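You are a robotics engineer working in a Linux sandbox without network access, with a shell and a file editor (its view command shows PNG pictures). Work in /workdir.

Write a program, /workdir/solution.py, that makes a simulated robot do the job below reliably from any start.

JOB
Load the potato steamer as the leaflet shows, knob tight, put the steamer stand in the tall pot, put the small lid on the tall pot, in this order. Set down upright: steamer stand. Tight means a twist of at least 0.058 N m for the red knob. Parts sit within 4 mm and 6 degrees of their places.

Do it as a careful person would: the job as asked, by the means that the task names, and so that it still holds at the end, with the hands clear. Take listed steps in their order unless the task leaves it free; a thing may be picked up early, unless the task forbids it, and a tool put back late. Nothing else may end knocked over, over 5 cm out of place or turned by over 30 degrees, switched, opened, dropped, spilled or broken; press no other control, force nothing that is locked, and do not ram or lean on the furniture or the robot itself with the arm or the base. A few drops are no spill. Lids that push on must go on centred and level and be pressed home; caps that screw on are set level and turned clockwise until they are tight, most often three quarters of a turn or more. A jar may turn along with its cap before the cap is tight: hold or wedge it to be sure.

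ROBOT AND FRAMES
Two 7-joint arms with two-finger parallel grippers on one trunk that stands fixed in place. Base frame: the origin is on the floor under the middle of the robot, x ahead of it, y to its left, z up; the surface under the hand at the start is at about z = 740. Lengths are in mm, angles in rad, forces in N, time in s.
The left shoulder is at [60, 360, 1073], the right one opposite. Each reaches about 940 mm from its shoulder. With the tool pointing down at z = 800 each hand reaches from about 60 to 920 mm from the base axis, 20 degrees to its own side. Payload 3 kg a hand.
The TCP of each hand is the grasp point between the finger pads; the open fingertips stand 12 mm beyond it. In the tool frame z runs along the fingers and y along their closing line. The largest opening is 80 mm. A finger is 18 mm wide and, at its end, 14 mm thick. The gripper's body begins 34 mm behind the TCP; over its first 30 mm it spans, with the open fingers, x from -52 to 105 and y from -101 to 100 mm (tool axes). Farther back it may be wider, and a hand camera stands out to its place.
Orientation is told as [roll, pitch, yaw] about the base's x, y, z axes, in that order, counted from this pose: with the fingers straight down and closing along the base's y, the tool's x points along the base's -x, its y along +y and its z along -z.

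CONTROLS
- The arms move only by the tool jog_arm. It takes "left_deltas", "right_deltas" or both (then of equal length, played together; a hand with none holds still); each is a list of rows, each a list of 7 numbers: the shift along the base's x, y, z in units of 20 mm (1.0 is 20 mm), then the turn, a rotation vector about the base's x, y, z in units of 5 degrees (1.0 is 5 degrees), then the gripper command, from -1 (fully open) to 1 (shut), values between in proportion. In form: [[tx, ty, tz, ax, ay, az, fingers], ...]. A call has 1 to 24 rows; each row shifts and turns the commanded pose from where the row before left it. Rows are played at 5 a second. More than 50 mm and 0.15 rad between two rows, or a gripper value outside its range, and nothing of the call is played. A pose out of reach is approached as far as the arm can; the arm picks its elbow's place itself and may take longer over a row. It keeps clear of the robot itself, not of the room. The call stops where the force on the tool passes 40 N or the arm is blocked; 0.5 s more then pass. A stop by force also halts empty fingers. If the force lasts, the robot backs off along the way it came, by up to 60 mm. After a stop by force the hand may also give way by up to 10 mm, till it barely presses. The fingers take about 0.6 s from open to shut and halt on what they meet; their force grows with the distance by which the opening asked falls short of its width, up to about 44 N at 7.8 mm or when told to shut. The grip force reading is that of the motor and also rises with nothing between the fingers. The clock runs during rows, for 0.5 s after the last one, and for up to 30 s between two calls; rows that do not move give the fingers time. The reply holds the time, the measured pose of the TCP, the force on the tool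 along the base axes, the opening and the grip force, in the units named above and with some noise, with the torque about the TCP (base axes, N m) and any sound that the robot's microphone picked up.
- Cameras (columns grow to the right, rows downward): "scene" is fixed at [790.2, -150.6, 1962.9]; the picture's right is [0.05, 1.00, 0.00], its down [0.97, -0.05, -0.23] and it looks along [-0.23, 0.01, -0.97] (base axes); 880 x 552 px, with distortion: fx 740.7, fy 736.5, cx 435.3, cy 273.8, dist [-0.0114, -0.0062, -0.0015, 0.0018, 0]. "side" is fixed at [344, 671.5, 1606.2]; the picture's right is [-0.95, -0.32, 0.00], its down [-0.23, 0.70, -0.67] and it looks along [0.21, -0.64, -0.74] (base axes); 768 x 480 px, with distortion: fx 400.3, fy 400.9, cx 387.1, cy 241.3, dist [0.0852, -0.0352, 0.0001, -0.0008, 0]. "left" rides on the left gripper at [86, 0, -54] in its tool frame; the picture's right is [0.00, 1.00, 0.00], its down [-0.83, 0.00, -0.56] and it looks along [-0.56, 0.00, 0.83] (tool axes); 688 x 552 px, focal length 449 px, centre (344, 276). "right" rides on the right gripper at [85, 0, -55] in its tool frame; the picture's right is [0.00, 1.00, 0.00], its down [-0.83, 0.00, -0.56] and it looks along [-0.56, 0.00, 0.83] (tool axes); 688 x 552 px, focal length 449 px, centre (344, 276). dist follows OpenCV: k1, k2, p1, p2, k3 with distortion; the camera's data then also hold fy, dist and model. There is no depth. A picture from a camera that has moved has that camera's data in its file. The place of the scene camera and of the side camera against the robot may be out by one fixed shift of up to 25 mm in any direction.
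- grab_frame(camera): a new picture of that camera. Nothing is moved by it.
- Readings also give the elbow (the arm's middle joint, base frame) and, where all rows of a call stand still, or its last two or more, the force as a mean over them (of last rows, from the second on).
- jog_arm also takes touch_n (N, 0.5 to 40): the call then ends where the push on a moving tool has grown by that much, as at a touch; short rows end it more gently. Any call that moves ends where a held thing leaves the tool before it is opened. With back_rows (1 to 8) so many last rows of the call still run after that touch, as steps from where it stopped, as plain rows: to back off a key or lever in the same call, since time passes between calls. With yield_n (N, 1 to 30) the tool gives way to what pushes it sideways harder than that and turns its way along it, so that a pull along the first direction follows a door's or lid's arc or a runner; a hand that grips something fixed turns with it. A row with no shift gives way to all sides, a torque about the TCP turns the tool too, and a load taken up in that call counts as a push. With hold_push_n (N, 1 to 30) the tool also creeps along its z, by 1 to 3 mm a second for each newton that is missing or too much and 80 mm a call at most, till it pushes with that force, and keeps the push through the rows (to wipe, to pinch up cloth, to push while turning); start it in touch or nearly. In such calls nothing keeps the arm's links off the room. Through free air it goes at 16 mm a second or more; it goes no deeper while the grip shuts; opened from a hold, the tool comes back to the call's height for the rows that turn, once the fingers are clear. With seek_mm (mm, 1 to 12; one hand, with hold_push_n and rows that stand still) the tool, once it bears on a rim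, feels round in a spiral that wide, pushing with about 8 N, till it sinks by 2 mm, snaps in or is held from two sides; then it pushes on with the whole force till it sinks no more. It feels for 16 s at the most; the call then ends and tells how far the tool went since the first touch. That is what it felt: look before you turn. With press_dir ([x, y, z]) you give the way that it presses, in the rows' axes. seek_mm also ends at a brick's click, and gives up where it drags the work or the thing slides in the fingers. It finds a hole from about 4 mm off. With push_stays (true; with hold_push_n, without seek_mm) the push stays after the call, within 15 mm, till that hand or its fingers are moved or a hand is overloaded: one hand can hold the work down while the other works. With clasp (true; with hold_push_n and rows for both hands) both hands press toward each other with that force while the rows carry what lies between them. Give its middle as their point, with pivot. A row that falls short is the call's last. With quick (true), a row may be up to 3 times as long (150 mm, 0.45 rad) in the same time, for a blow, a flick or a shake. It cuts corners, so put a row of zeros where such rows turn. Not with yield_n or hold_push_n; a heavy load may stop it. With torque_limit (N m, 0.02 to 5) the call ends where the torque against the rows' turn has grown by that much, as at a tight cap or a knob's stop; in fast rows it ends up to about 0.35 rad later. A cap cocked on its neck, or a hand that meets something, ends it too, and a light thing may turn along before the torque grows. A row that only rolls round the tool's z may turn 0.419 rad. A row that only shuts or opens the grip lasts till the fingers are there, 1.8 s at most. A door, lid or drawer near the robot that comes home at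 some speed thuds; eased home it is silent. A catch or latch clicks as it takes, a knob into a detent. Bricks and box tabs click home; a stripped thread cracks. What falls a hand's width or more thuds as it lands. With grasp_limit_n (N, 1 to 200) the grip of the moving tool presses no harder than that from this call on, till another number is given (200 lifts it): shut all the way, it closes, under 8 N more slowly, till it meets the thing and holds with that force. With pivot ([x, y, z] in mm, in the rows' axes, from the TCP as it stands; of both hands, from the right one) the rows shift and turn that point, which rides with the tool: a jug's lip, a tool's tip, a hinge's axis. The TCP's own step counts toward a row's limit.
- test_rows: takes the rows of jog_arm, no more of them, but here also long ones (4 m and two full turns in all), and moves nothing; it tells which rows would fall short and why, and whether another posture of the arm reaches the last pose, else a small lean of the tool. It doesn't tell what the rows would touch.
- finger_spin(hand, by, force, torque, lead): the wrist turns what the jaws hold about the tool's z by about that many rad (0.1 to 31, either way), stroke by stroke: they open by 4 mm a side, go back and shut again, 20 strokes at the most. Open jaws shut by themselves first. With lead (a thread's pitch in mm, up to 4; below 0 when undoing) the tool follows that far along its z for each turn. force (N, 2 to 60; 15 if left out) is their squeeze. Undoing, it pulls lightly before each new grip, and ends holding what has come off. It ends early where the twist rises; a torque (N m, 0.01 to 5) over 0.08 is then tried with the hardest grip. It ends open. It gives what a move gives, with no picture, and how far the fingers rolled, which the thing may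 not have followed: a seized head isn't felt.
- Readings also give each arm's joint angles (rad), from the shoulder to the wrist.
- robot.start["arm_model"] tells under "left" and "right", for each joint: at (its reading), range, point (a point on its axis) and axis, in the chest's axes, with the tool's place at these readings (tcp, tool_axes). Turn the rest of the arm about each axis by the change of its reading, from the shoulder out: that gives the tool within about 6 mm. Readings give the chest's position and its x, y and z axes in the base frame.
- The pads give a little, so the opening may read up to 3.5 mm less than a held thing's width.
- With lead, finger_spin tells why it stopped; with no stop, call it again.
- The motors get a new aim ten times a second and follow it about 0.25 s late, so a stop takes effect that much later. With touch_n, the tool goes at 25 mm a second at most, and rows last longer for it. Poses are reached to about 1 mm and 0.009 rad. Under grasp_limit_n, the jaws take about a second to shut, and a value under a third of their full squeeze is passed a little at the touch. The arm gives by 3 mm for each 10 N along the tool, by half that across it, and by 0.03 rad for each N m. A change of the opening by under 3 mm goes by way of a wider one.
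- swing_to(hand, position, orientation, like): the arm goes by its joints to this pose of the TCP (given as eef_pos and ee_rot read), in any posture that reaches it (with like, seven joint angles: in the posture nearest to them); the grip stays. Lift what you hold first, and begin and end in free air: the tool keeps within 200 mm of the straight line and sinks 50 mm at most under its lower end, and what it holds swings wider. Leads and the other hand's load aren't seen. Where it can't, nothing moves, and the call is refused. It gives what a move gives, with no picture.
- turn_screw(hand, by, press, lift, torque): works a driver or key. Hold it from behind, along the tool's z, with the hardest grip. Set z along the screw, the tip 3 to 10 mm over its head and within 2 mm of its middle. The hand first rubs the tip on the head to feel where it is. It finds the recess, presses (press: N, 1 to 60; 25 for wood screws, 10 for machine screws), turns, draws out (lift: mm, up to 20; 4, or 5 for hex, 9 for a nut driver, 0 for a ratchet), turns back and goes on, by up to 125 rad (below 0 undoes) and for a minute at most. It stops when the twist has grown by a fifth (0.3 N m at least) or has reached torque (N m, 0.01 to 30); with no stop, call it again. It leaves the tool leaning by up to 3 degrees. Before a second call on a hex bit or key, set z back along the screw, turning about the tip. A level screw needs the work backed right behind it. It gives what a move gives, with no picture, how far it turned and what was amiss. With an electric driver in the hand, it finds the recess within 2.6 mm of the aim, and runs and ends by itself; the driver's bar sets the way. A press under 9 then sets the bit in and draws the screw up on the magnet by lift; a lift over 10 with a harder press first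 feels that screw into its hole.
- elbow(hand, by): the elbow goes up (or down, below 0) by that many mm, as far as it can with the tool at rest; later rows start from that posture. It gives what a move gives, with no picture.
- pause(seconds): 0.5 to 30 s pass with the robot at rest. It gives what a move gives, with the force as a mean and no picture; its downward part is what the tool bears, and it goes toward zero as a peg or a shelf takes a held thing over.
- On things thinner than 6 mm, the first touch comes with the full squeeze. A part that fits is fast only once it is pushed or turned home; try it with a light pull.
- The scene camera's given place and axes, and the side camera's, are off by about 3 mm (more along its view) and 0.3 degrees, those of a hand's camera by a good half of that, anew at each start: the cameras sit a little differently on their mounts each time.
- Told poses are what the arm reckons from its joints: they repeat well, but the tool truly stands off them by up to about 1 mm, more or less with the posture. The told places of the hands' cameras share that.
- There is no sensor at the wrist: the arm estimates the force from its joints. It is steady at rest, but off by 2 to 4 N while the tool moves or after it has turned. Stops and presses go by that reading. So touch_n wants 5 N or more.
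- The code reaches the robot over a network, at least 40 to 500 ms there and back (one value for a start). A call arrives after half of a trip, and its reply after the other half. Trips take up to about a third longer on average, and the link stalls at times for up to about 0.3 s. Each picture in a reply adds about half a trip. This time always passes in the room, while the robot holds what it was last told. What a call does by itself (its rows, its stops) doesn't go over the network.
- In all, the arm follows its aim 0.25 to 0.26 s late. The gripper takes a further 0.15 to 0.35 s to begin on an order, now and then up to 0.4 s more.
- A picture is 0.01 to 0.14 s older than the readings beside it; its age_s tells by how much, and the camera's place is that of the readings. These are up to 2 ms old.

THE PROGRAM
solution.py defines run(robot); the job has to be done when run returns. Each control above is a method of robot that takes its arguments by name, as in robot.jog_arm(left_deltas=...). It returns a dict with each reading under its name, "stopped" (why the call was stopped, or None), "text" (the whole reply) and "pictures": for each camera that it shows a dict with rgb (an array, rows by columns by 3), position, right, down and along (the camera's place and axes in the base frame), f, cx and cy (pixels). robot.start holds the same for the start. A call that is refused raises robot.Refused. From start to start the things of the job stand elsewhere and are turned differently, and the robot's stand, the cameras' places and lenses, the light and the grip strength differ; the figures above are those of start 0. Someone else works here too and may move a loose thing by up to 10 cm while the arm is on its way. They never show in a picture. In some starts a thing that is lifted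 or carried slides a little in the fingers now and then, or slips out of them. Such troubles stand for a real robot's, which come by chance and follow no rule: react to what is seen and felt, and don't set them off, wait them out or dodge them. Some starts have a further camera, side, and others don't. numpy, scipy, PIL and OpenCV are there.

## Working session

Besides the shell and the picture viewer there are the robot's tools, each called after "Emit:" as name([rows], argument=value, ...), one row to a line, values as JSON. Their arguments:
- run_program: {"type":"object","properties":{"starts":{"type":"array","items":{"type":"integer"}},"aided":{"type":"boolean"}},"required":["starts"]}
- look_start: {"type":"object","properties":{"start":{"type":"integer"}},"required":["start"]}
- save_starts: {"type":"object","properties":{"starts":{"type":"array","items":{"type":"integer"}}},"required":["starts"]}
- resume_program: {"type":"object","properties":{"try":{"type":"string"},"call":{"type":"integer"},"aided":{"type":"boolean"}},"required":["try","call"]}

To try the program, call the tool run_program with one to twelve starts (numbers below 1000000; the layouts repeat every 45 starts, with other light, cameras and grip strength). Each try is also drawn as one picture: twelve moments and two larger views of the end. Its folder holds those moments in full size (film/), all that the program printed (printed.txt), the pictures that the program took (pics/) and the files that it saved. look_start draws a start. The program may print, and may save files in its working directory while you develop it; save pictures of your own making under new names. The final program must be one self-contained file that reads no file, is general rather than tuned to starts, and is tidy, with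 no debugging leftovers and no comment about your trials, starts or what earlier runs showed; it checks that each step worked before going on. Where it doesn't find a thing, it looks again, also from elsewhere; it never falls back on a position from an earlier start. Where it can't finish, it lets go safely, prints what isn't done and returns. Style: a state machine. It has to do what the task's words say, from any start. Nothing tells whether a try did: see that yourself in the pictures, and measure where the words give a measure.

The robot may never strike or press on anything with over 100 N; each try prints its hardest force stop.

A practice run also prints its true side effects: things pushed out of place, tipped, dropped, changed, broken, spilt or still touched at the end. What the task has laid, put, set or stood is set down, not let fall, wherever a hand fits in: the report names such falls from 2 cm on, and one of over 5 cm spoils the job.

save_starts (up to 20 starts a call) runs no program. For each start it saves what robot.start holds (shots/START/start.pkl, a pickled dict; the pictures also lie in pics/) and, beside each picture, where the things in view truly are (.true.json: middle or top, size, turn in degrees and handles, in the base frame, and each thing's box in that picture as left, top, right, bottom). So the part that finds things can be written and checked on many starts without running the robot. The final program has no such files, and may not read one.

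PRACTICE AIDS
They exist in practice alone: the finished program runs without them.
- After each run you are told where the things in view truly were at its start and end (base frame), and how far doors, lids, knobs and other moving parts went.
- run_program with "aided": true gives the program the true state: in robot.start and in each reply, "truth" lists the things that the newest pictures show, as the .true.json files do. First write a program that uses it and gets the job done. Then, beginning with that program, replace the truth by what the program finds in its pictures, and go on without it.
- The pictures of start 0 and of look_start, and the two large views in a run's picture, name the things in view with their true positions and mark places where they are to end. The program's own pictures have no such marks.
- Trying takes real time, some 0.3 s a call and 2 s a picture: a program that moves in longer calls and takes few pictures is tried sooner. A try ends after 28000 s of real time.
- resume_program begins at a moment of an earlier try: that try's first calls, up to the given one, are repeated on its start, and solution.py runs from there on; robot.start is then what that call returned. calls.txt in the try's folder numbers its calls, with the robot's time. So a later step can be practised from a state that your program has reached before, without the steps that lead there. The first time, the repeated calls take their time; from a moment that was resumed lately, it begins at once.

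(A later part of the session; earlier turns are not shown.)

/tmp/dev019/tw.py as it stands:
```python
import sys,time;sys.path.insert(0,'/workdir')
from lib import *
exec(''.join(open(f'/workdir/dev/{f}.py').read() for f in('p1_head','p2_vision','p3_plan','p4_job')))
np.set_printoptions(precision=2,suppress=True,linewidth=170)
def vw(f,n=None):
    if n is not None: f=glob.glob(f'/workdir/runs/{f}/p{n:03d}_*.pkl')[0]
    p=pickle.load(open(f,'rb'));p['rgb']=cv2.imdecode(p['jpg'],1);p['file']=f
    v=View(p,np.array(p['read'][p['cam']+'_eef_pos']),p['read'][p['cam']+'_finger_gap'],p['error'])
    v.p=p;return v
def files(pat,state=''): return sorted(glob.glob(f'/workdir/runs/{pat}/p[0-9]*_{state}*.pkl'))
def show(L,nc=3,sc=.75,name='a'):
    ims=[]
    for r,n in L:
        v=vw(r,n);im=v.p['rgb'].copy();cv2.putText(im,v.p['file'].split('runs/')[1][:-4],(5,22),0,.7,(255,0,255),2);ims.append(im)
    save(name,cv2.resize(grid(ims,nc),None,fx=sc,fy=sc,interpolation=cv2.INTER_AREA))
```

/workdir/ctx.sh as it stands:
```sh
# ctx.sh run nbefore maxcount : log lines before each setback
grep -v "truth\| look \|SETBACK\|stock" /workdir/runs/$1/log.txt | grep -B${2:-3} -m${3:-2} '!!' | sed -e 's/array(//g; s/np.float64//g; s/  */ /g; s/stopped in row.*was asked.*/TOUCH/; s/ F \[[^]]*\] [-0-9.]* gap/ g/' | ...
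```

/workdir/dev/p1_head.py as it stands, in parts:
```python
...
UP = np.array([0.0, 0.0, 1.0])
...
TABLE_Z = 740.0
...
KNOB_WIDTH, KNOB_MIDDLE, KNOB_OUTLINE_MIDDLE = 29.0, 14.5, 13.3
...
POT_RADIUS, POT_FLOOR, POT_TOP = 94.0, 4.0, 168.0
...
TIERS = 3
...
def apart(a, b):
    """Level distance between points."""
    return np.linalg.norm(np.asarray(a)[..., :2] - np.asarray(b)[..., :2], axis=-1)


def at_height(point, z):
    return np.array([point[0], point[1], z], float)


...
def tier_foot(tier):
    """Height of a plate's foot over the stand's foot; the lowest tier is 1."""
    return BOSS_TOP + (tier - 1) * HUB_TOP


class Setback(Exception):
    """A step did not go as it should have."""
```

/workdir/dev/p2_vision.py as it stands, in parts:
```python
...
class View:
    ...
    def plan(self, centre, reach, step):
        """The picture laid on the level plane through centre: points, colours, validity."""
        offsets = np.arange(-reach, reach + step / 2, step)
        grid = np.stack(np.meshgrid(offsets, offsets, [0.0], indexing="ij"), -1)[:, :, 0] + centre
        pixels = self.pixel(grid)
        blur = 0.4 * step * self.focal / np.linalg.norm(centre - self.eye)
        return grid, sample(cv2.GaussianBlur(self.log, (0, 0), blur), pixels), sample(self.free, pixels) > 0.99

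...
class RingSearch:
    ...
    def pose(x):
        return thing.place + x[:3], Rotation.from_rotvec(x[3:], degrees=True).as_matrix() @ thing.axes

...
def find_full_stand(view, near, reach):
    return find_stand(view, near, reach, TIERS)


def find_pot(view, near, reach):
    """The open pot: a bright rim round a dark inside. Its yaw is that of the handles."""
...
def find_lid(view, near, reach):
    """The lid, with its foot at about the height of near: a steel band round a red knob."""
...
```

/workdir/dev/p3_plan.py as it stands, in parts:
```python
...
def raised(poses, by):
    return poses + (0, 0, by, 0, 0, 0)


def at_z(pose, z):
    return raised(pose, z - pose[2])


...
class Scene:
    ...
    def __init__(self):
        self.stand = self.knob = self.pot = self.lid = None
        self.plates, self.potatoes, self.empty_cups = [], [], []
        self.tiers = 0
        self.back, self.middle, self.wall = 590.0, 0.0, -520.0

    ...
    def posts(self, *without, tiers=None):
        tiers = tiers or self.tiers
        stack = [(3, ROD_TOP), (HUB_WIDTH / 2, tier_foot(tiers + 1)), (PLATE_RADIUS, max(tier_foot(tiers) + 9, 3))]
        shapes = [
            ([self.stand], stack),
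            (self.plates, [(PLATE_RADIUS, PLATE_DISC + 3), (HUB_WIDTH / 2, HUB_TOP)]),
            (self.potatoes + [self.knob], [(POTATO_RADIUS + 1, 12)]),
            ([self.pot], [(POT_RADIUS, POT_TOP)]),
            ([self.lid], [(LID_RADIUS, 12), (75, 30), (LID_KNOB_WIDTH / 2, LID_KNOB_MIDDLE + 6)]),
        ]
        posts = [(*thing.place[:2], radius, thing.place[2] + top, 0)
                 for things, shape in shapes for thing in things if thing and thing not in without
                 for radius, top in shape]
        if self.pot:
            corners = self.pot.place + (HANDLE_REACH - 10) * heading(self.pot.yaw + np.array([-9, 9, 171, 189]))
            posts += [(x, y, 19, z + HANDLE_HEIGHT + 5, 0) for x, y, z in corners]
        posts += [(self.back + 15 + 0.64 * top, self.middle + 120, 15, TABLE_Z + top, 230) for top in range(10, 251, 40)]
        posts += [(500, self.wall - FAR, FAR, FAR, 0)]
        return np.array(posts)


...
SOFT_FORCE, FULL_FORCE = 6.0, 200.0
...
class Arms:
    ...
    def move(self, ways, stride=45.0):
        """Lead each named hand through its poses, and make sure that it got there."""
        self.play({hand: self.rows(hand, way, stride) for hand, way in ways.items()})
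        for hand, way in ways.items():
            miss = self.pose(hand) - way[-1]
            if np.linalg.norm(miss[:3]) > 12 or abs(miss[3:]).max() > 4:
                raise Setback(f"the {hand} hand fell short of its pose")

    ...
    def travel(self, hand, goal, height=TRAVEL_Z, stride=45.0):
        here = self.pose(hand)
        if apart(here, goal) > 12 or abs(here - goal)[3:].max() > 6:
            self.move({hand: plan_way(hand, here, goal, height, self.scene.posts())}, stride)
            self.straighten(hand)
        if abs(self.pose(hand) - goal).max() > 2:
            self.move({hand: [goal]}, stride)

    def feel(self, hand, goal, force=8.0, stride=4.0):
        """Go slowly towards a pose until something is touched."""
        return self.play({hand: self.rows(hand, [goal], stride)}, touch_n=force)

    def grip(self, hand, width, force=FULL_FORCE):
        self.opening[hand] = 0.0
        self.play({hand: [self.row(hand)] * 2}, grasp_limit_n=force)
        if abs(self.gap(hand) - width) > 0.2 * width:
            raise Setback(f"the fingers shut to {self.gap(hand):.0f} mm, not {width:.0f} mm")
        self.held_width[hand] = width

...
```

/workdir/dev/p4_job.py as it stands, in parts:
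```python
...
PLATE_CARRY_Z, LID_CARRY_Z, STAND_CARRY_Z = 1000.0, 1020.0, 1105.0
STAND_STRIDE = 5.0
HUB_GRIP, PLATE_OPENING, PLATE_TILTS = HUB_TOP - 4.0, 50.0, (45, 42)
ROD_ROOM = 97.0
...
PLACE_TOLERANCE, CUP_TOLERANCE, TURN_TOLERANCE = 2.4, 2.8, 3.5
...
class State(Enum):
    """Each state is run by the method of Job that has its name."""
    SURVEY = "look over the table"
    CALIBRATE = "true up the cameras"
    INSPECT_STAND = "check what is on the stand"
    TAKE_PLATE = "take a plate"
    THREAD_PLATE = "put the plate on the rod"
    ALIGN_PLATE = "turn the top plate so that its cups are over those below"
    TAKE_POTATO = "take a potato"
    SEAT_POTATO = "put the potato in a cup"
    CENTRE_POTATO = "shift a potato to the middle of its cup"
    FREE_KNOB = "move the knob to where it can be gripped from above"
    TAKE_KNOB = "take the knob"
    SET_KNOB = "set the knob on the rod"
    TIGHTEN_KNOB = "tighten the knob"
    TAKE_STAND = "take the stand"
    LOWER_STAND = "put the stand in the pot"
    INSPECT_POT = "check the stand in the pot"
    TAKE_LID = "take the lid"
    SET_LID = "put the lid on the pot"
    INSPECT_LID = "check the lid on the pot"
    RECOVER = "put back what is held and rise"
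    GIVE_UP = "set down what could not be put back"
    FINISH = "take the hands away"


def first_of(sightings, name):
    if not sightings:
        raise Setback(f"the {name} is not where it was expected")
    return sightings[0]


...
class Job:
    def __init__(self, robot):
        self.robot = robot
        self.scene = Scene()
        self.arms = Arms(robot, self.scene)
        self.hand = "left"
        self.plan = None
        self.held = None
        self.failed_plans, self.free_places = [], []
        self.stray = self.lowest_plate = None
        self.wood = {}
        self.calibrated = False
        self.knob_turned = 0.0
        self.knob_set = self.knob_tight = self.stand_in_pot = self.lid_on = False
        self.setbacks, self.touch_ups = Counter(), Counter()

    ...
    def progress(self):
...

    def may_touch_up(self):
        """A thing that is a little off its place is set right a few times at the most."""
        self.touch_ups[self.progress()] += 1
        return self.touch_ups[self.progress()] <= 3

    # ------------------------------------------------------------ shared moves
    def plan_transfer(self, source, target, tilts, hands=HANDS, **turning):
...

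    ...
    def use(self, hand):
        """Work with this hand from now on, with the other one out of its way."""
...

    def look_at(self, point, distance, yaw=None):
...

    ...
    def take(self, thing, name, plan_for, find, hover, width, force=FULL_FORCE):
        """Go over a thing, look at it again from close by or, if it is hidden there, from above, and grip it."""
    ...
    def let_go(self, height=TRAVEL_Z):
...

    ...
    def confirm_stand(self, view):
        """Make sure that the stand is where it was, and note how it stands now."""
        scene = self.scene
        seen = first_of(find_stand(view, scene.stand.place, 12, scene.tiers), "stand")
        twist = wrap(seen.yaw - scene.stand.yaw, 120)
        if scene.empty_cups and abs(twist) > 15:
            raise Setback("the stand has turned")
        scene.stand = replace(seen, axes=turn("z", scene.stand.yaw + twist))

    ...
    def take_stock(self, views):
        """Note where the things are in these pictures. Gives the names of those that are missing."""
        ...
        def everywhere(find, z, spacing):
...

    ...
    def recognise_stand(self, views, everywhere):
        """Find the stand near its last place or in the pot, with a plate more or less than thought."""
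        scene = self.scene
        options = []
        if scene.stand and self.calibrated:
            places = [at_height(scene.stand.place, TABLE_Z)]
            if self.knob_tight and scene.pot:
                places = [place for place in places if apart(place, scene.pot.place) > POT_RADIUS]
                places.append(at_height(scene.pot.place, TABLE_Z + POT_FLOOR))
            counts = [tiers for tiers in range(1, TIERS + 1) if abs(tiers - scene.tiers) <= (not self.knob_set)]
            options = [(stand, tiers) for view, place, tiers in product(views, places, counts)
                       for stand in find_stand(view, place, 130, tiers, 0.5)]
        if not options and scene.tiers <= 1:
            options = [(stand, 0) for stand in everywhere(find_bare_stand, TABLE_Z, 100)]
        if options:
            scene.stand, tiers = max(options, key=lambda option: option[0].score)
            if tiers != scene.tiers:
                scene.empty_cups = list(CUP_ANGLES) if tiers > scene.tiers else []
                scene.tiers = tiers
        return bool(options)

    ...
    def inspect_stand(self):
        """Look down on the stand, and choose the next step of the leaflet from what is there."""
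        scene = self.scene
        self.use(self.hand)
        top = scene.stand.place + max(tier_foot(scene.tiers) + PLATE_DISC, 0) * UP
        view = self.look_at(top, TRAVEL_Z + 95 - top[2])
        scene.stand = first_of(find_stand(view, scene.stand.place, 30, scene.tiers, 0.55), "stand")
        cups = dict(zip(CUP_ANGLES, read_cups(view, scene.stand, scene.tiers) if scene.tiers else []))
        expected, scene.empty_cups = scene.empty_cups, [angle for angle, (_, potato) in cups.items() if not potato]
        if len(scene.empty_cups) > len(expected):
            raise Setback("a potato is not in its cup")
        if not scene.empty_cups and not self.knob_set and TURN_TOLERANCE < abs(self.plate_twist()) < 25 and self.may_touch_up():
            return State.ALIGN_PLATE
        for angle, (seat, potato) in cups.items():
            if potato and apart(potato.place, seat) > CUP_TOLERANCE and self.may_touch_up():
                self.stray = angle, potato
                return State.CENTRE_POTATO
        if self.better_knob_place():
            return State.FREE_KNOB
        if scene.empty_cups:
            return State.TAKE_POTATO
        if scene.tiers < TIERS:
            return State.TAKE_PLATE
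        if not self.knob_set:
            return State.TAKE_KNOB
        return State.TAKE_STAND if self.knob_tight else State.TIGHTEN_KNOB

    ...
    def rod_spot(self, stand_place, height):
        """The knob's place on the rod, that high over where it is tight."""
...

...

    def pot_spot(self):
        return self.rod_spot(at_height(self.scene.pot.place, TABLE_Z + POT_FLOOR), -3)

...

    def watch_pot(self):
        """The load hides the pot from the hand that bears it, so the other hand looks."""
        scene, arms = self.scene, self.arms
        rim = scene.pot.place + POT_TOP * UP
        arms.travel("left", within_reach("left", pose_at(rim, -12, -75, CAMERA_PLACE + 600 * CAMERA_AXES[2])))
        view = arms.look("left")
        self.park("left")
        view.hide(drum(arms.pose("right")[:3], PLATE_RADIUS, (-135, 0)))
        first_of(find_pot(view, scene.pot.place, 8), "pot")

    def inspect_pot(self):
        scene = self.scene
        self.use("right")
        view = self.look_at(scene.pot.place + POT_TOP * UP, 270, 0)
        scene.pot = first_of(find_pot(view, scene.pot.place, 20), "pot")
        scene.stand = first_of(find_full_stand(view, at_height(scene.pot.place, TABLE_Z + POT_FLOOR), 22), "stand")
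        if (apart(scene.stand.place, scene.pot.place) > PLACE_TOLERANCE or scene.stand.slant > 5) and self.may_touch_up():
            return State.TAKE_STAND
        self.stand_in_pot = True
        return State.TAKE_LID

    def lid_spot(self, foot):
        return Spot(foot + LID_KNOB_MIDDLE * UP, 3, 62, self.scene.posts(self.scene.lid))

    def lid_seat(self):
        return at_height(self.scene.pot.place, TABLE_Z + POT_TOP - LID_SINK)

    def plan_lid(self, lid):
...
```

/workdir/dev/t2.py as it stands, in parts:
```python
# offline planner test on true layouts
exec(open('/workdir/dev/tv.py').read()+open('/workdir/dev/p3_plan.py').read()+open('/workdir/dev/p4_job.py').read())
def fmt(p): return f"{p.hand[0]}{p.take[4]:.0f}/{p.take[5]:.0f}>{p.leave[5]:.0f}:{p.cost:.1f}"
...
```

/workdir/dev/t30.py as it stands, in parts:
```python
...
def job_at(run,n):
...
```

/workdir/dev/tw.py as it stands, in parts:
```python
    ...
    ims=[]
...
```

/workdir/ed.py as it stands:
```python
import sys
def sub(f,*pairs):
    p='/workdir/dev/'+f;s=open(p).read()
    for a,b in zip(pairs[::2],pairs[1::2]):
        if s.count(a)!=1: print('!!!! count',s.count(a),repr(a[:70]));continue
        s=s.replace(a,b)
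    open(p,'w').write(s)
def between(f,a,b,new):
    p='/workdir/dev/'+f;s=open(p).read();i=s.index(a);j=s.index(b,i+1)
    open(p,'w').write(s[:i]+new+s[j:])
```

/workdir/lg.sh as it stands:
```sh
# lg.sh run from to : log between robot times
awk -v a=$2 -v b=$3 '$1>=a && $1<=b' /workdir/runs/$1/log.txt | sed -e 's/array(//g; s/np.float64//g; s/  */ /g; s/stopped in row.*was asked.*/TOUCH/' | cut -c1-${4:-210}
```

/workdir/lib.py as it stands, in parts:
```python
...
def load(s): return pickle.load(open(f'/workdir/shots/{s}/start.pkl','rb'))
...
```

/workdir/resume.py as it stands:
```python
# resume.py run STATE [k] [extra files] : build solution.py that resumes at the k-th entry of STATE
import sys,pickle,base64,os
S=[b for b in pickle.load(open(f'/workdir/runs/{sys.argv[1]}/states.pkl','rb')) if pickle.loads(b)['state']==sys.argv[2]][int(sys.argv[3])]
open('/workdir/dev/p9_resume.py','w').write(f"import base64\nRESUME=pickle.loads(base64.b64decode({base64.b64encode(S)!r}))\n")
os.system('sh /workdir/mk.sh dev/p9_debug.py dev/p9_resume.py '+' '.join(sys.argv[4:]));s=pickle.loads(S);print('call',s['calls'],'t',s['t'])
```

```bash
cd /workdir && python3 - <<'E'
from ed import *
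sub('p4_job.py','''        if not options and scene.tiers <= 1:
            options = [(stand, 0) for stand in everywhere(find_bare_stand, TABLE_Z, 100)]
        if options:
            scene.stand, tiers = max(options, key=lambda option: option[0].score)
''','''            for stand, _ in options:
                stand.score -= min(apart(stand.place, place) for place in places) / 300
        if scene.tiers <= 1:
            options += [(stand, 0) for stand in everywhere(find_bare_stand, TABLE_Z, 100) if stand.seen_twice or not options]
        if options:
            scene.stand, tiers = max(options, key=lambda option: option[0].score)
''')
E
cat > dev/t32.py <<'E'
__name__='x'
exec(open('dev/t30.py').read())
faulthandler.cancel_dump_traceback_later()
import os
L=[]
for d in sorted(glob.glob('runs/'+sys.argv[2])):
    if not os.path.exists(d+'/states.pkl'): continue
    S=[pickle.loads(b) for b in pickle.load(open(d+'/states.pkl','rb'))]
    L+=[(d.split('/')[1],s['n']) for s in S if s['state']=='SURVEY' and s['n'] and os.path.exists(f"{d}/p{s['n']+7:03d}_SURVEY.pkl")][:int(sys.argv[3])]
for run,n in L[int(sys.argv[1])::2]:
    j=job_at(run,n); V=[vw(run,k) for k in range(n,n+8)]; t0=j.scene.tiers
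    m=j.take_stock(V); s=j.scene
    T=[t for v in V for t in v.p['truth']]
    def err(o,key):
        t=min([t for t in T if key in t['name']],key=lambda t:apart(t['centre'],o.place)); return (round(float(apart(t['centre'],o.place))),round(float(o.score),1))
    st=[t for t in T if 'stand' in t['name']][0]
    P={tuple(t['centre']):t['tilt'] for t in T if 'plate' in t['name']}
    print(run,n,m,'tiers',t0,s.tiers,'top',max([c[2] for c in P if apart(c,st['centre'])<10]+[0]),err(s.stand,'stand'),s.lid and err(s.lid,'lid'),[err(p,'plate') for p in s.plates],[(c,t) for c,t in P.items() if t>1],flush=True)
E
export OMP_NUM_THREADS=1; (python3 dev/t32.py 0 '028*' 4 > /tmp/a0 2>&1 & python3 dev/t32.py 1 '028*' 4 > /tmp/a1 2>&1; wait); cat /tmp/a0 /tmp/a1 | sort | sed 's/array//g' | cut -c1-190
```

```text
028_start1043 106 [] tiers 3 3 top 865.0 (1, 0.8) (3, 3.3) [] []
028_start1043 12 [] tiers 0 0 top 0 (2, 5.1) (3, 3.3) [(2, 3.3), (1, 2.6), (2, 2.0)] []
028_start1043 22 [] tiers 0 0 top 0 (2, 5.0) (3, 3.3) [(1, 3.3), (1, 2.6), (2, 2.0)] []
028_start1043 59 [] tiers 2 2 top 823.0 (1, 0.8) (3, 3.3) [(2, 2.0)] []
028_start1091 107 [] tiers 3 3 top 865.0 (1, 0.8) (2, 3.4) [] []
028_start1091 12 [] tiers 0 0 top 0 (1, 5.2) (2, 3.9) [(2, 2.6), (1, 2.0), (1, 1.4)] []
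028_start1091 37 [] tiers 1 1 top 781.0 (1, 0.9) (2, 3.9) [(2, 2.6), (1, 1.9)] []
028_start1091 69 ['potatoes'] tiers 3 3 top 865.0 (1, 0.8) (2, 3.4) [] []
028_start1137 12 [] tiers 0 0 top 0 (1, 3.4) (4, 3.5) [(1, 2.5), (1, 2.0), (3, 1.9)] [((565.0, 167.0, 763.0), 4)]
028_start1137 25 [] tiers 1 0 top 0 (1, 4.1) (3, 3.8) [(2, 3.2), (1, 2.0), (3, 1.9)] [((565.0, 167.0, 763.0), 4)]
028_start1137 34 [] tiers 1 0 top 0 (0, 4.1) (2, 3.8) [(1, 3.2), (1, 2.0), (2, 1.9)] [((565.0, 167.0, 763.0), 4)]
028_start1137 43 [] tiers 1 0 top 0 (1, 4.1) (3, 3.8) [(2, 3.2), (0, 1.9), (2, 1.4)] [((565.0, 167.0, 763.0), 4)]
028_start1183 106 [] tiers 3 3 top 869.0 (1, 0.9) (2, 4.1) [] []
028_start1183 15 [] tiers 1 1 top 781.0 (2, 0.8) (2, 3.8) [(0, 2.0), (2, 1.4)] []
028_start1183 48 [] tiers 2 2 top 823.0 (1, 0.9) (2, 3.8) [(2, 2.6)] []
028_start1183 90 [] tiers 3 3 top 865.0 (1, 0.8) (2, 3.8) [] []
028_start1244 113 [] tiers 3 3 top 869.0 (3, 0.8) (3, 3.6) [] []
028_start1244 12 [] tiers 0 0 top 0 (2, 5.5) (3, 3.6) [(1, 3.8), (1, 2.8), (0, 1.9)] []
028_start1244 29 [] tiers 1 1 top 781.0 (3, 0.8) (2, 3.5) [(1, 2.8), (1, 1.9)] []
028_start1244 99 [] tiers 3 3 top 865.0 (0, 0.7) (3, 3.6) [] []
028_start900 108 [] tiers 3 3 top 869.0 (2, 0.9) (3, 3.6) [] []
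028_start900 38 [] tiers 2 2 top 823.0 (2, 0.9) (2, 4.1) [(1, 2.8)] []
028_start900 55 [] tiers 3 3 top 865.0 (2, 0.8) (1, 4.1) [] []
028_start900 92 [] tiers 3 3 top 865.0 (2, 0.8) (1, 4.1) [] []
028_start947 36 [] tiers 2 2 top 823.0 (1, 0.9) (1, 3.9) [(1, 1.3)] []
028_start947 52 [] tiers 2 2 top 823.0 (1, 0.9) (1, 3.9) [(2, 2.7)] []
028_start947 65 [] tiers 3 3 top 865.0 (1, 0.8) (1, 3.9) [] []
028_start947 75 [] tiers 3 3 top 865.0 (1, 0.9) (1, 3.9) [] []
028_start994 100 [] tiers 3 3 top 865.0 (1, 0.7) (1, 4.8) [] []
028_start994 114 [] tiers 3 3 top 869.0 (2, 0.9) (1, 5.0) [] []
028_start994 26 [] tiers 1 1 top 781.0 (1, 0.8) (1, 3.3) [(1, 2.6), (0, 1.3)] []
028_start994 40 [] tiers 2 2 top 823.0 (1, 0.8) (1, 5.0) [(1, 1.4)] []
```

```bash
cd /workdir && cat runs/028_start1091/printed.txt | cut -c1-150; sh ctx.sh 028_start1091 9 9 230 | grep -B9 "force on"
```

```text
Could not take a plate: the fingers shut to 0 mm, not 18 mm.
EMULATED slip THREAD_PLATE 6
Could not put the plate on the rod: the thing slipped out of the fingers.
EMULATED slip SEAT_POTATO 8
Could not put the potato in a cup: the thing slipped out of the fingers.
The knob is tight, with a twist of about 0.15 N m.
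EMULATED slip LOWER_STAND 3
Could not put the stand in the pot: the thing slipped out of the fingers.
Could not shift a potato to the middle of its cup: stopped in row 2 (left hand): the force on the tool passed its limit at 40 N (the readings are from
EMULATED slip SET_LID 4
Could not put the lid on the pot: the thing slipped out of the fingers.
The steamer is loaded and in the pot, and the lid is on.
1027.9 find_plates [ 640.5 -448.4 848. ] []
1027.9 == INSPECT_STAND (3, 0, True, False)
1041.2 pl4 l 10 [ 369.6 560.7 1199.2 -0.3 -0.1 30.2] g 79.9 0.1 [-14 -36 -14 133 -8 82 6] 
1043.3 pl4 r 7 [621.8 56.6 961.4 -0.4 30.1 -45.5] g 79.9 0.0 [34 38 -6 80 34 74 61] 
1044.4 find_plates [589.6 89.5 844. ] [([589.2, 88.9, 842.8]), 0.78, (39.9), (0.5), 'err', [-0.8, -0.1]))]
1044.4 cups [([622.2, 116.5]), [-0.6, 1.2]), 0.89), ([548.9, 103.6]), [-0.9, -1.2]), 0.86), ([596.6, 46.5]), [-1.1, 2.9]), 0.86)]
1044.4 == CENTRE_POTATO (3, 0, True, False)
1048.6 pl4 r 15 [ 389.1 -345.5 1300.6 0.4 -0.1 -0. ] g 79.9 0.0 [ 30 -41 -17 120 -11 99 16] 
1052.4 pl4 l 16 [596.8 48. 955. 0.3 14.9 -30.2] g 49.9 0.1 [19 29 14 94 -7 73 4] 
1053.6 !! stopped in row 2 (left hand): the force on the tool passed its limit at 40 N (the readings are from after the stop); the commanded pose is now the measured one
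```

```bash
cd /workdir && python3 - <<'E'
from ed import *
import re
p='dev/p4_job.py';s=open(p).read()
s=s.replace('self.knob_set = self.knob_tight = self.stand_in_pot','self.knob_tight = self.stand_in_pot')
s=s.replace('self.knob_set','scene.knob_set').replace('self.knob_tight == scene.knob_set','self.knob_tight == self.scene.knob_set')
open(p,'w').write(s)
sub('p3_plan.py','        self.tiers = 0\n','        self.tiers, self.knob_set = 0, False\n',
'''        shapes = [
''','''        if self.knob_set:
            stack.append((KNOB_WIDTH / 2, tier_foot(TIERS + 1) + 2 * KNOB_MIDDLE))
        shapes = [
''')
E
grep -n "knob_set" dev/p4_job.py; sh ctx.sh 028_start1091 7 1 230; grep stock runs/028_start1091/log.txt | sed 's/array(//g; s/  */ /g; s/{.*//; s/\.\])/]/g' | cut -c1-230 | sed -n 4,5p;  sh lg.sh 028_start1244 1000 1170 260 | grep "==\|find_p\|truth"
```

```text
264:        if stand_found and not scene.knob_set:
267:        found = {"stand": stand_found, "pot": scene.pot, "lid": scene.lid, "knob": scene.knob or scene.knob_set,
280:            counts = [tiers for tiers in range(1, TIERS + 1) if abs(tiers - scene.tiers) <= (not scene.knob_set)]
337:        if not scene.empty_cups and not scene.knob_set and TURN_TOLERANCE < abs(self.plate_twist()) < 25 and self.may_touch_up():
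349:        if not scene.knob_set:
549:                scene.knob_set, self.knob_turned = True, 0.0
715:        if arms.held_width[hand] and self.knob_tight == self.scene.knob_set:
 69.7 == TAKE_PLATE (0, 9, False, False)
 71.8 pl4 l 5 [543.5 258.2 955.9 -0.5 45.1 70.2] g 49.9 0.1 [ 5 10 -7 126 46 71 42] 
 72.6 pl4 l 1 [543.4 259.9 920.8 0.1 45.2 69.6] g 49.9 0.0 [ 5 14 -7 126 47 69 39] 
 73.7 find_plates [543.2 259.2 744. ] [([541.7, 258.5, 744.1]), 0.7, (118.5), (0.3), 'err', [-0.3, 0.5]))]
 75.8 pl4 l 5 [542.2 258.9 804. 0.5 44.9 70.2] g 49.9 0.1 [ 4 29 -4 124 52 60 29] 
 77.4 pl4 l 5 [542.1 257.8 782.6 -0.3 45. 69.9] g 49.9 0.1 [ 5 32 -5 123 55 59 27] 
 79.0 pl4 l 2 [542.1 257.9 782.8 -0.3 44.9 69.9] g 0.0 18.6 [ 5 32 -5 123 55 59 27] 
 79.0 !! the fingers shut to 0 mm, not 18 mm
 37.9 stock [] 4.4 827.4677531019106 0 [([591., 89], 4.13), ([ 640., -449], 0.91), ([ 773., -141], 2.57), ([746., 245], 2.6), ([543., 259], 2.77), ([543., 428], 1.97), ([704., 427], 1.23), ([494., -64], 5.61), ([ 534., -183], 5.61
 109.5 stock [] 19.9 827.4677531019106 0 [([589., 90], 5.2), ([ 640., -448], 1.77), ([ 771., -138], 3.86), ([744., 246], 4.55), ([602., 287], 2.65), ([542., 429], 1.98), ([703., 429], 1.4), ([ 608., -143], 5.63), ([ 534., -182], 5
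1002.1 == SURVEY (3, 0, True, False)
1024.4 find_plates [686.5 -19. 844. ] []
1024.4 find_plates [ 682.9 -494.3 848. ] []
1024.4 find_plates [686.5 -19. 844. ] [([683.7, -21.9, 843.8]), 0.72, (43.5), (0.1), 'err', [-3.3, -1.9]))]
1024.4 find_plates [ 682.9 -494.3 848. ] []
1024.4 find_plates [686.5 -19. 844. ] [([686.2, -19.8, 844. ]), 0.64, (42.9), (0.1), 'err', [-0.8, 0.2]))]
1024.4 find_plates [ 682.9 -494.3 848. ] []
1024.4 find_plates [686.5 -19. 844. ] []
1024.4 find_plates [ 682.9 -494.3 848. ] []
1024.4 find_plates [686.5 -19. 844. ] [([686.9, -20. , 843.8]), 0.75, (43.5), (0.1), 'err', [-0.1, 0. ]))]
1024.4 find_plates [ 682.9 -494.3 848. ] []
1024.4 find_plates [686.5 -19. 844. ] []
1024.4 find_plates [ 682.9 -494.3 848. ] []
1024.4 find_plates [686.5 -19. 844. ] []
1024.4 find_plates [ 682.9 -494.3 848. ] []
1024.4 find_plates [686.5 -19. 844. ] [([684.3, -21.3, 843.9]), 0.71, (42.9), (0.4), 'err', [-2.7, -1.3]))]
1024.4 find_plates [ 682.9 -494.3 848. ] []
1024.4 == INSPECT_STAND (3, 0, True, False)
1043.5 truth [('stand', 687.0, -20.0, 819.0, -116.0, 0), ('plate', 687.0, -20.0, 865.0, -47.0, 0), ('potato', 699.0, -65.0, 778.0, 177.0, 40), ('potato', 696.0, -62.0, 819.0, 139.0, 17), ('potato', 701.0, -62.0, 861.0, -111.0, 13), ('plate', 687.0, -19.0, 781.
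1043.5 find_plates [686.9 -20. 844. ] [([686.3, -18.8, 844.1]), 0.81, (43.8), (0.5), 'err', [-0.7, 0.2]))]
1043.5 == TAKE_STAND (3, 0, True, False)
1048.4 find_pot [ 682.9 -494.3 740. ] [([ 683.1, -493.7, 739.9]), 0.94, (0.0), (0.0), 'err', [-1.9, -1.7]))]
1053.2 find_plates [686.3 -18.8 844. ] [([687. , -19.8, 843.7]), 0.74, (43.5), (0.2), 'err', [-0. , 0.2]))]
1062.5 == LOWER_STAND (3, 0, True, False)
1112.8 find_pot [ 683.1 -493.7 739.9] [([ 686.8, -494.6, 740. ]), 0.91, (100.0), (0.0), 'err', [ 1.8, -2.6]))]
1127.0 == INSPECT_POT (3, 0, True, False)
1130.8 truth [('stand', 683.0, -494.0, 823.0, -117.0, 0), ('plate', 683.0, -494.0, 869.0, -47.0, 0), ('potato', 694.0, -539.0, 781.0, 176.0, 39), ('potato', 692.0, -537.0, 823.0, 138.0, 21), ('potato', 693.0, -535.0, 864.0, -112.0, 0), ('plate', 682.0, -494.0,
1130.8 find_pot [ 683.1 -493.7 739.9] [([ 683.1, -493.7, 739.9]), 0.94, (5.0), (0.0), 'err', [-1.9, -1.7]))]
1130.8 find_plates [ 683.1 -493.7 848. ] [([ 680.5, -495.3, 848.5]), 0.84, (43.1), (0.5), 'err', [-1.5, -1.3]))]
1130.8 == TAKE_LID (3, 0, True, True)
1147.6 == SET_LID (3, 0, True, True)
1151.2 == RECOVER (3, 0, True, True)
1156.6 == SURVEY (3, 0, True, True)
```

```bash
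cd /workdir && cat dev/t25.py; for r in runs/019_* runs/026_* runs/028_*; do echo $(basename $r) $(grep -A12 "== INSPECT_POT" $r/log.txt | grep "find_pot\|find_plates" | head -2 | sed "s/.*'err', array(//; s/))]//") $(grep -c "== INSPECT_POT" $r/log.txt) $(grep -A22 "== CALIBRATE" $r/log.txt | grep find_bare | sed "s/.*'err', array(//; s/))]//"); done | sed 's/  */ /g'
```

```text
import re,glob,sys,numpy as np
np.set_printoptions(precision=1,suppress=True,linewidth=170)
num=lambda s:np.array(re.findall(r'-?\d+\.?\d*(?:e[-+]\d+)?',s.replace('float64','')),float)
A=[]
for f in sorted(glob.glob('/workdir/runs/'+sys.argv[1]+'/log.txt')):
    L=open(f).read()
    try:
        a=L.split('== TAKE_STAND')[1].split('== TAKE_LID')[0].split('\n')
        pot=[num(l.split('[(')[1]) for l in a if 'find_pot' in l];pl=[num(l.split('[(')[1]) for l in a if 'find_plates' in l]
        plan=num([l for l in a if 'plan Plan' in l][0].split('Plan(')[1]);fe=[num(l.split('[')[1]) for l in a if ' feel ' in l]
        r=[plan[5],*pot[0][-2:],*pl[0][-2:],*(fe[0][:2]-plan[1:3]),*(fe[1][:2]-plan[7:9]),*(pl[-1][:2]-pot[2][:2]),*pl[-1][-2:]]
        A.append(r);print(f.split('/')[-2][9:].ljust(4),np.array(r))
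    except Exception as e: print(f,e)
print('tilt poterr standerr takeErr leaveErr measured plateErr');print(np.mean(A,0));print(np.std(A,0))
019_start14 [-0.5, -0.4] [ 0.5, -1. ] 1 [-0.5, 0.1] [ 1. , -0.5] [ 0.1, -0.5]
019_start15 [-0.8, -0.3] [-1.1, -0.8] 1 [-0.2, -0. ] [0.7, 0.9] [-1. , -0.4]
019_start16 [-0.6, -0.1] [-0.8, -0.1] 1 [-0.5, -0.3] [-0.1, 0.8] [-0.3, -2.2]
019_start17 [-0.3, -0.4] [0.1, 0.1] 1 [ 0.3, -0.3] [2. , 0.6] [ 0., -2.]
019_start18 [-0.4, 1.4] [-0.4, 0.6] 1 [-1.8, 0.3] [-0.6, 1. ] [0.5, 0. ]
019_start19 [-1.2, 0.1] [-1., 0.] 1 [0.4, 0.4] [0.7, 0.7] [-0.9, -1.1]
019_start20 [-1.7, 0.8] [-1.7, 0.4] 1 [1. , 0.3] [-1.5, -0.4] [-0.3, 1.7]
019_start27 [-1.5, 1. ] [-1.6, 1.2] 1 [ 2.4, -0. ] [0.8, 1.5] [0.2, 0.5]
019_start3 [-0.9, 0.2] [0. , 0.8] 1 [0.7, 0.8] [1.3, 0.3] [0.2, 0.5]
019_start7 [-1.4, 0.8] [-1.1, -0.3] 1 [ 1.5, -0.3] [0.9, 1.6] [ 0.2, -0.4]
026_start136 [-0.3, 0.3] [-0.2, -0.5] 1 [1.4, 0.6] [0.7, 0.4] [-0. , -0.4]
026_start185 [-0.3, -0.9] [-0.2, -0.8] 1 [1. , 1.1] [2.2, 0.2] [ 0.5, -0.5]
026_start231 [-0.3, 0.4] [ 0.2, -0.2] 1 [-0.3, 0.6] [1.2, 0.7] [0.9, 0.5]
026_start279 [0.5, 0.3] [-0.3, 0.1] 1 [-1.1, -0.4] [2.3, 0.7] [-0.3, -1.1]
026_start325 [-0.7, 1. ] [0.1, 0.6] 1 [-0.9, 0.2] [0.5, 2.2] [-0.5, -0.8]
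026_start381 [-0.9, -0.3] [-1.3, -0.4] 1 [0.3, 0.4] [-0.3, -0.1] [-1.2, 0.8]
026_start427 [-2.2, -1.1] [-1.5, -1.4] 1 [2.1, 0.4] [-0.2, -0.8] [-0.6, -0. ]
026_start473 [-2.1, 0.1] [-1.6, -0.1] 2 [1.4, 0.3] [-0. , 0.9] [-0.6, -0.1]
026_start519 [-0.1, 0.2] [0.1, 0.2] 1 [-0.8, 0.2] [0.1, 0.9] [-0.2, -1. ]
026_start565 [-2.3, -1.5] [-2.4, -1.3] 1 [ 1.2, -0.9] [-1.2, -0.9] [-1.1, -0.6]
026_start611 [-1.5, 1.1] [-1.4, 0.1] 1 [-0.2, 0.4] [ 0. , -1.8] [-0.7, -0.3]
026_start658 [0.2, 0.2] [0.4, 0.4] 1 [-0.3, 0.1] [1.2, 1.3] [-0.6, 0.6]
028_start1043 [-0.6, 0.6] [-0.3, -0.1] 1 [ 0.8, -0.4] [2. , 0.9] [1.3, 0.1]
028_start1091 [-0.5, 0.8] [-0.5, 0.3] 1 [-0.2, 0.7] [-0.8, 1. ] [1.4, 1.1]
028_start1137 0 [-1.1, -0.3] [0.3, 0.2] [-1.1, -2.1]
028_start1183 [-0.3, 0.9] [-0.5, 1.3] 1 [-0.3, -0.6] [1.8, 1.6] [-0.7, -1. ]
028_start1244 [-1.9, -1.7] [-1.5, -1.3] 1 [2.1, 0.4] [-1.1, -0. ] [-0.4, -1.4]
028_start900 [-1.9, 0. ] [-1.8, 0.3] 1 [ 0.9, -0.1] [-1. , -0.2] [-1.7, -0.6]
028_start947 [-0. , 0.4] [-0.4, -0.3] 1 [-1.3, -0.7] [ 1.1, -0.7] [-0.6, -0.1]
028_start994 [-0.9, -0.6] [-0.2, -0.4] 1 [ 0.7, -0.4] [1.5, 0.3] [ 0.1, -1.2]
```

```bash
cd /workdir && python3 - <<'E'
from ed import *
between('p4_job.py','    def pot_spot(self):','    def watch_pot','''    def pot_floor(self):
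        return at_height(self.scene.pot.place, TABLE_Z + POT_FLOOR)

    def lift_stand(self, goal_for):
        """Grip the knob softly, so that the stand can come to the fingers, then hard, and lift it just clear."""
        def plan_for(stand):
            return self.plan_transfer(self.rod_spot(stand.place, -3), self.rod_spot(goal_for(stand), -3), STAND_TILTS, ["right"])

        self.take(self.scene.stand, "stand", plan_for, find_full_stand, 80, KNOB_WIDTH, SOFT_FORCE)
        self.arms.grip("right", KNOB_WIDTH)
        self.arms.move({"right": [raised(self.plan.take, 8)]}, 2)

    def set_stand_down(self):
        self.arms.feel("right", raised(self.plan.leave, -3), 10, 5)
        if self.arms.pose("right")[2] > self.plan.leave[2] + 15:
            raise Setback("the stand met something on its way into the pot")
        self.let_go()
        self.scene.stand.place = self.pot_floor()
        return State.INSPECT_POT

    def look_at_pot(self):
        self.use("right")
        return self.look_at(self.scene.pot.place + POT_TOP * UP, 270, 0)

    def take_stand(self):
        self.scene.pot = first_of(find_pot(self.look_at_pot(), self.scene.pot.place, 20), "pot")
        self.lift_stand(lambda stand: self.pot_floor())
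        return State.LOWER_STAND

    def lower_stand(self):
        self.arms.travel("right", at_z(self.plan.leave, STAND_CARRY_Z), STAND_CARRY_Z, STAND_STRIDE)
        self.watch_pot()
        self.arms.move({"right": [at_z(self.plan.leave, STAND_CARRY_Z - 10)]})
        return self.set_stand_down()

''')
between('p4_job.py','    def inspect_pot(self):','    def lid_spot','''    def inspect_pot(self):
        scene, view = self.scene, self.look_at_pot()
        scene.pot = first_of(find_pot(view, scene.pot.place, 20), "pot")
        scene.stand = first_of(find_full_stand(view, self.pot_floor(), 22), "stand")
        off = apart(scene.stand.place, scene.pot.place) > PLACE_TOLERANCE or scene.stand.slant > 5
        if off and self.may_touch_up("stand"):
            return State.CENTRE_STAND
        self.stand_in_pot = True
        return State.TAKE_LID

    def centre_stand(self):
        shift = self.pot_floor() - self.scene.stand.place
        self.lift_stand(lambda stand: stand.place + shift)
        self.arms.move({"right": [raised(self.plan.leave, 8)]}, 2)
        return self.set_stand_down()

''')
sub('p4_job.py','''        scene = self.scene
        view = self.look_at(scene.pot.place + POT_TOP * UP, 270, 0)
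        scene.lid = first_of(find_lid(view, self.lid_seat(), 30), "lid")
        if (np.linalg.norm(scene.lid.place - self.lid_seat()) > PLACE_TOLERANCE or scene.lid.slant > 3) and self.may_touch_up():
''','''        scene = self.scene
        scene.lid = first_of(find_lid(self.look_at_pot(), self.lid_seat(), 30), "lid")
        off = np.linalg.norm(scene.lid.place - self.lid_seat()) > PLACE_TOLERANCE or scene.lid.slant > 3
        if off and self.may_touch_up("lid"):
''','''    def may_touch_up(self):
        """A thing that is a little off its place is set right a few times at the most."""
        self.touch_ups[self.progress()] += 1
        return self.touch_ups[self.progress()] <= 3
''','''    def may_touch_up(self, name):
        """A thing that is a little off its place is set right a few times at the most."""
        self.touch_ups[name, self.progress()] += 1
        return self.touch_ups[name, self.progress()] <= 3
''','< 25 and self.may_touch_up():','< 25 and self.may_touch_up("plate"):','> CUP_TOLERANCE and self.may_touch_up():','> CUP_TOLERANCE and self.may_touch_up("potato"):',
'STAND_STRIDE = 5.0\n','STAND_STRIDE, STAND_TILTS = 5.0, (0, 8, -8, 16, -16, -22)\n',
'''    TAKE_LID = "take the lid"
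''','''    CENTRE_STAND = "shift the stand to the middle of the pot"
    TAKE_LID = "take the lid"
''')
E
grep "==\|cups" runs/028_start1244/log.txt | sed 's/array(//g; s/  */ /g' | awk '$1>880 && $1<1000' | cut -c1-200; python3 resume.py 028_start1244 INSPECT_POT 0
```

```text
 925.2 == INSPECT_STAND (3, 0, True, False)
 931.0 cups [([716.8, 10.8]), [3.5, 1.4]), 0.88), ([644.4, -6.9]), [-3.5, 0.3]), 0.8), ([695.9, -60.7]), [ 3.2, -1.5]), 0.77)]
 931.0 == CENTRE_POTATO (3, 0, True, False)
 939.6 == INSPECT_STAND (3, 0, True, False)
 943.0 cups [([717.2, 10.5]), [2.2, 1.9]), 0.84), ([644.7, -6.5]), [-3.8, -0.1]), 0.79), ([695.6, -60.8]), [ 2.8, -0.3]), 0.75)]
 943.0 == CENTRE_POTATO (3, 0, True, False)
 951.6 == INSPECT_STAND (3, 0, True, False)
 954.4 cups [([717.3, 10.4]), [2.2, 1.8]), 0.88), ([644.8, -6.7]), [-3.9, -0.1]), 0.8), ([695.9, -60.9]), [ 0.4, -0.1]), 0.8)]
 954.4 == CENTRE_POTATO (3, 0, True, False)
 963.0 == INSPECT_STAND (3, 0, True, False)
 966.4 cups [([716.8, 10.9]), [2.5, 1.5]), 0.86), ([644.4, -6.6]), [-3.4, 0.3]), 0.77), ([695.8, -60.5]), [ 0.2, -0.2]), 0.78)]
 966.4 == TAKE_STAND (3, 0, True, False)
 993.9 == LOWER_STAND (3, 0, True, False)
 996.8 == RECOVER (3, 0, True, False)
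1754 solution.py
call 600 t 1127.0
```

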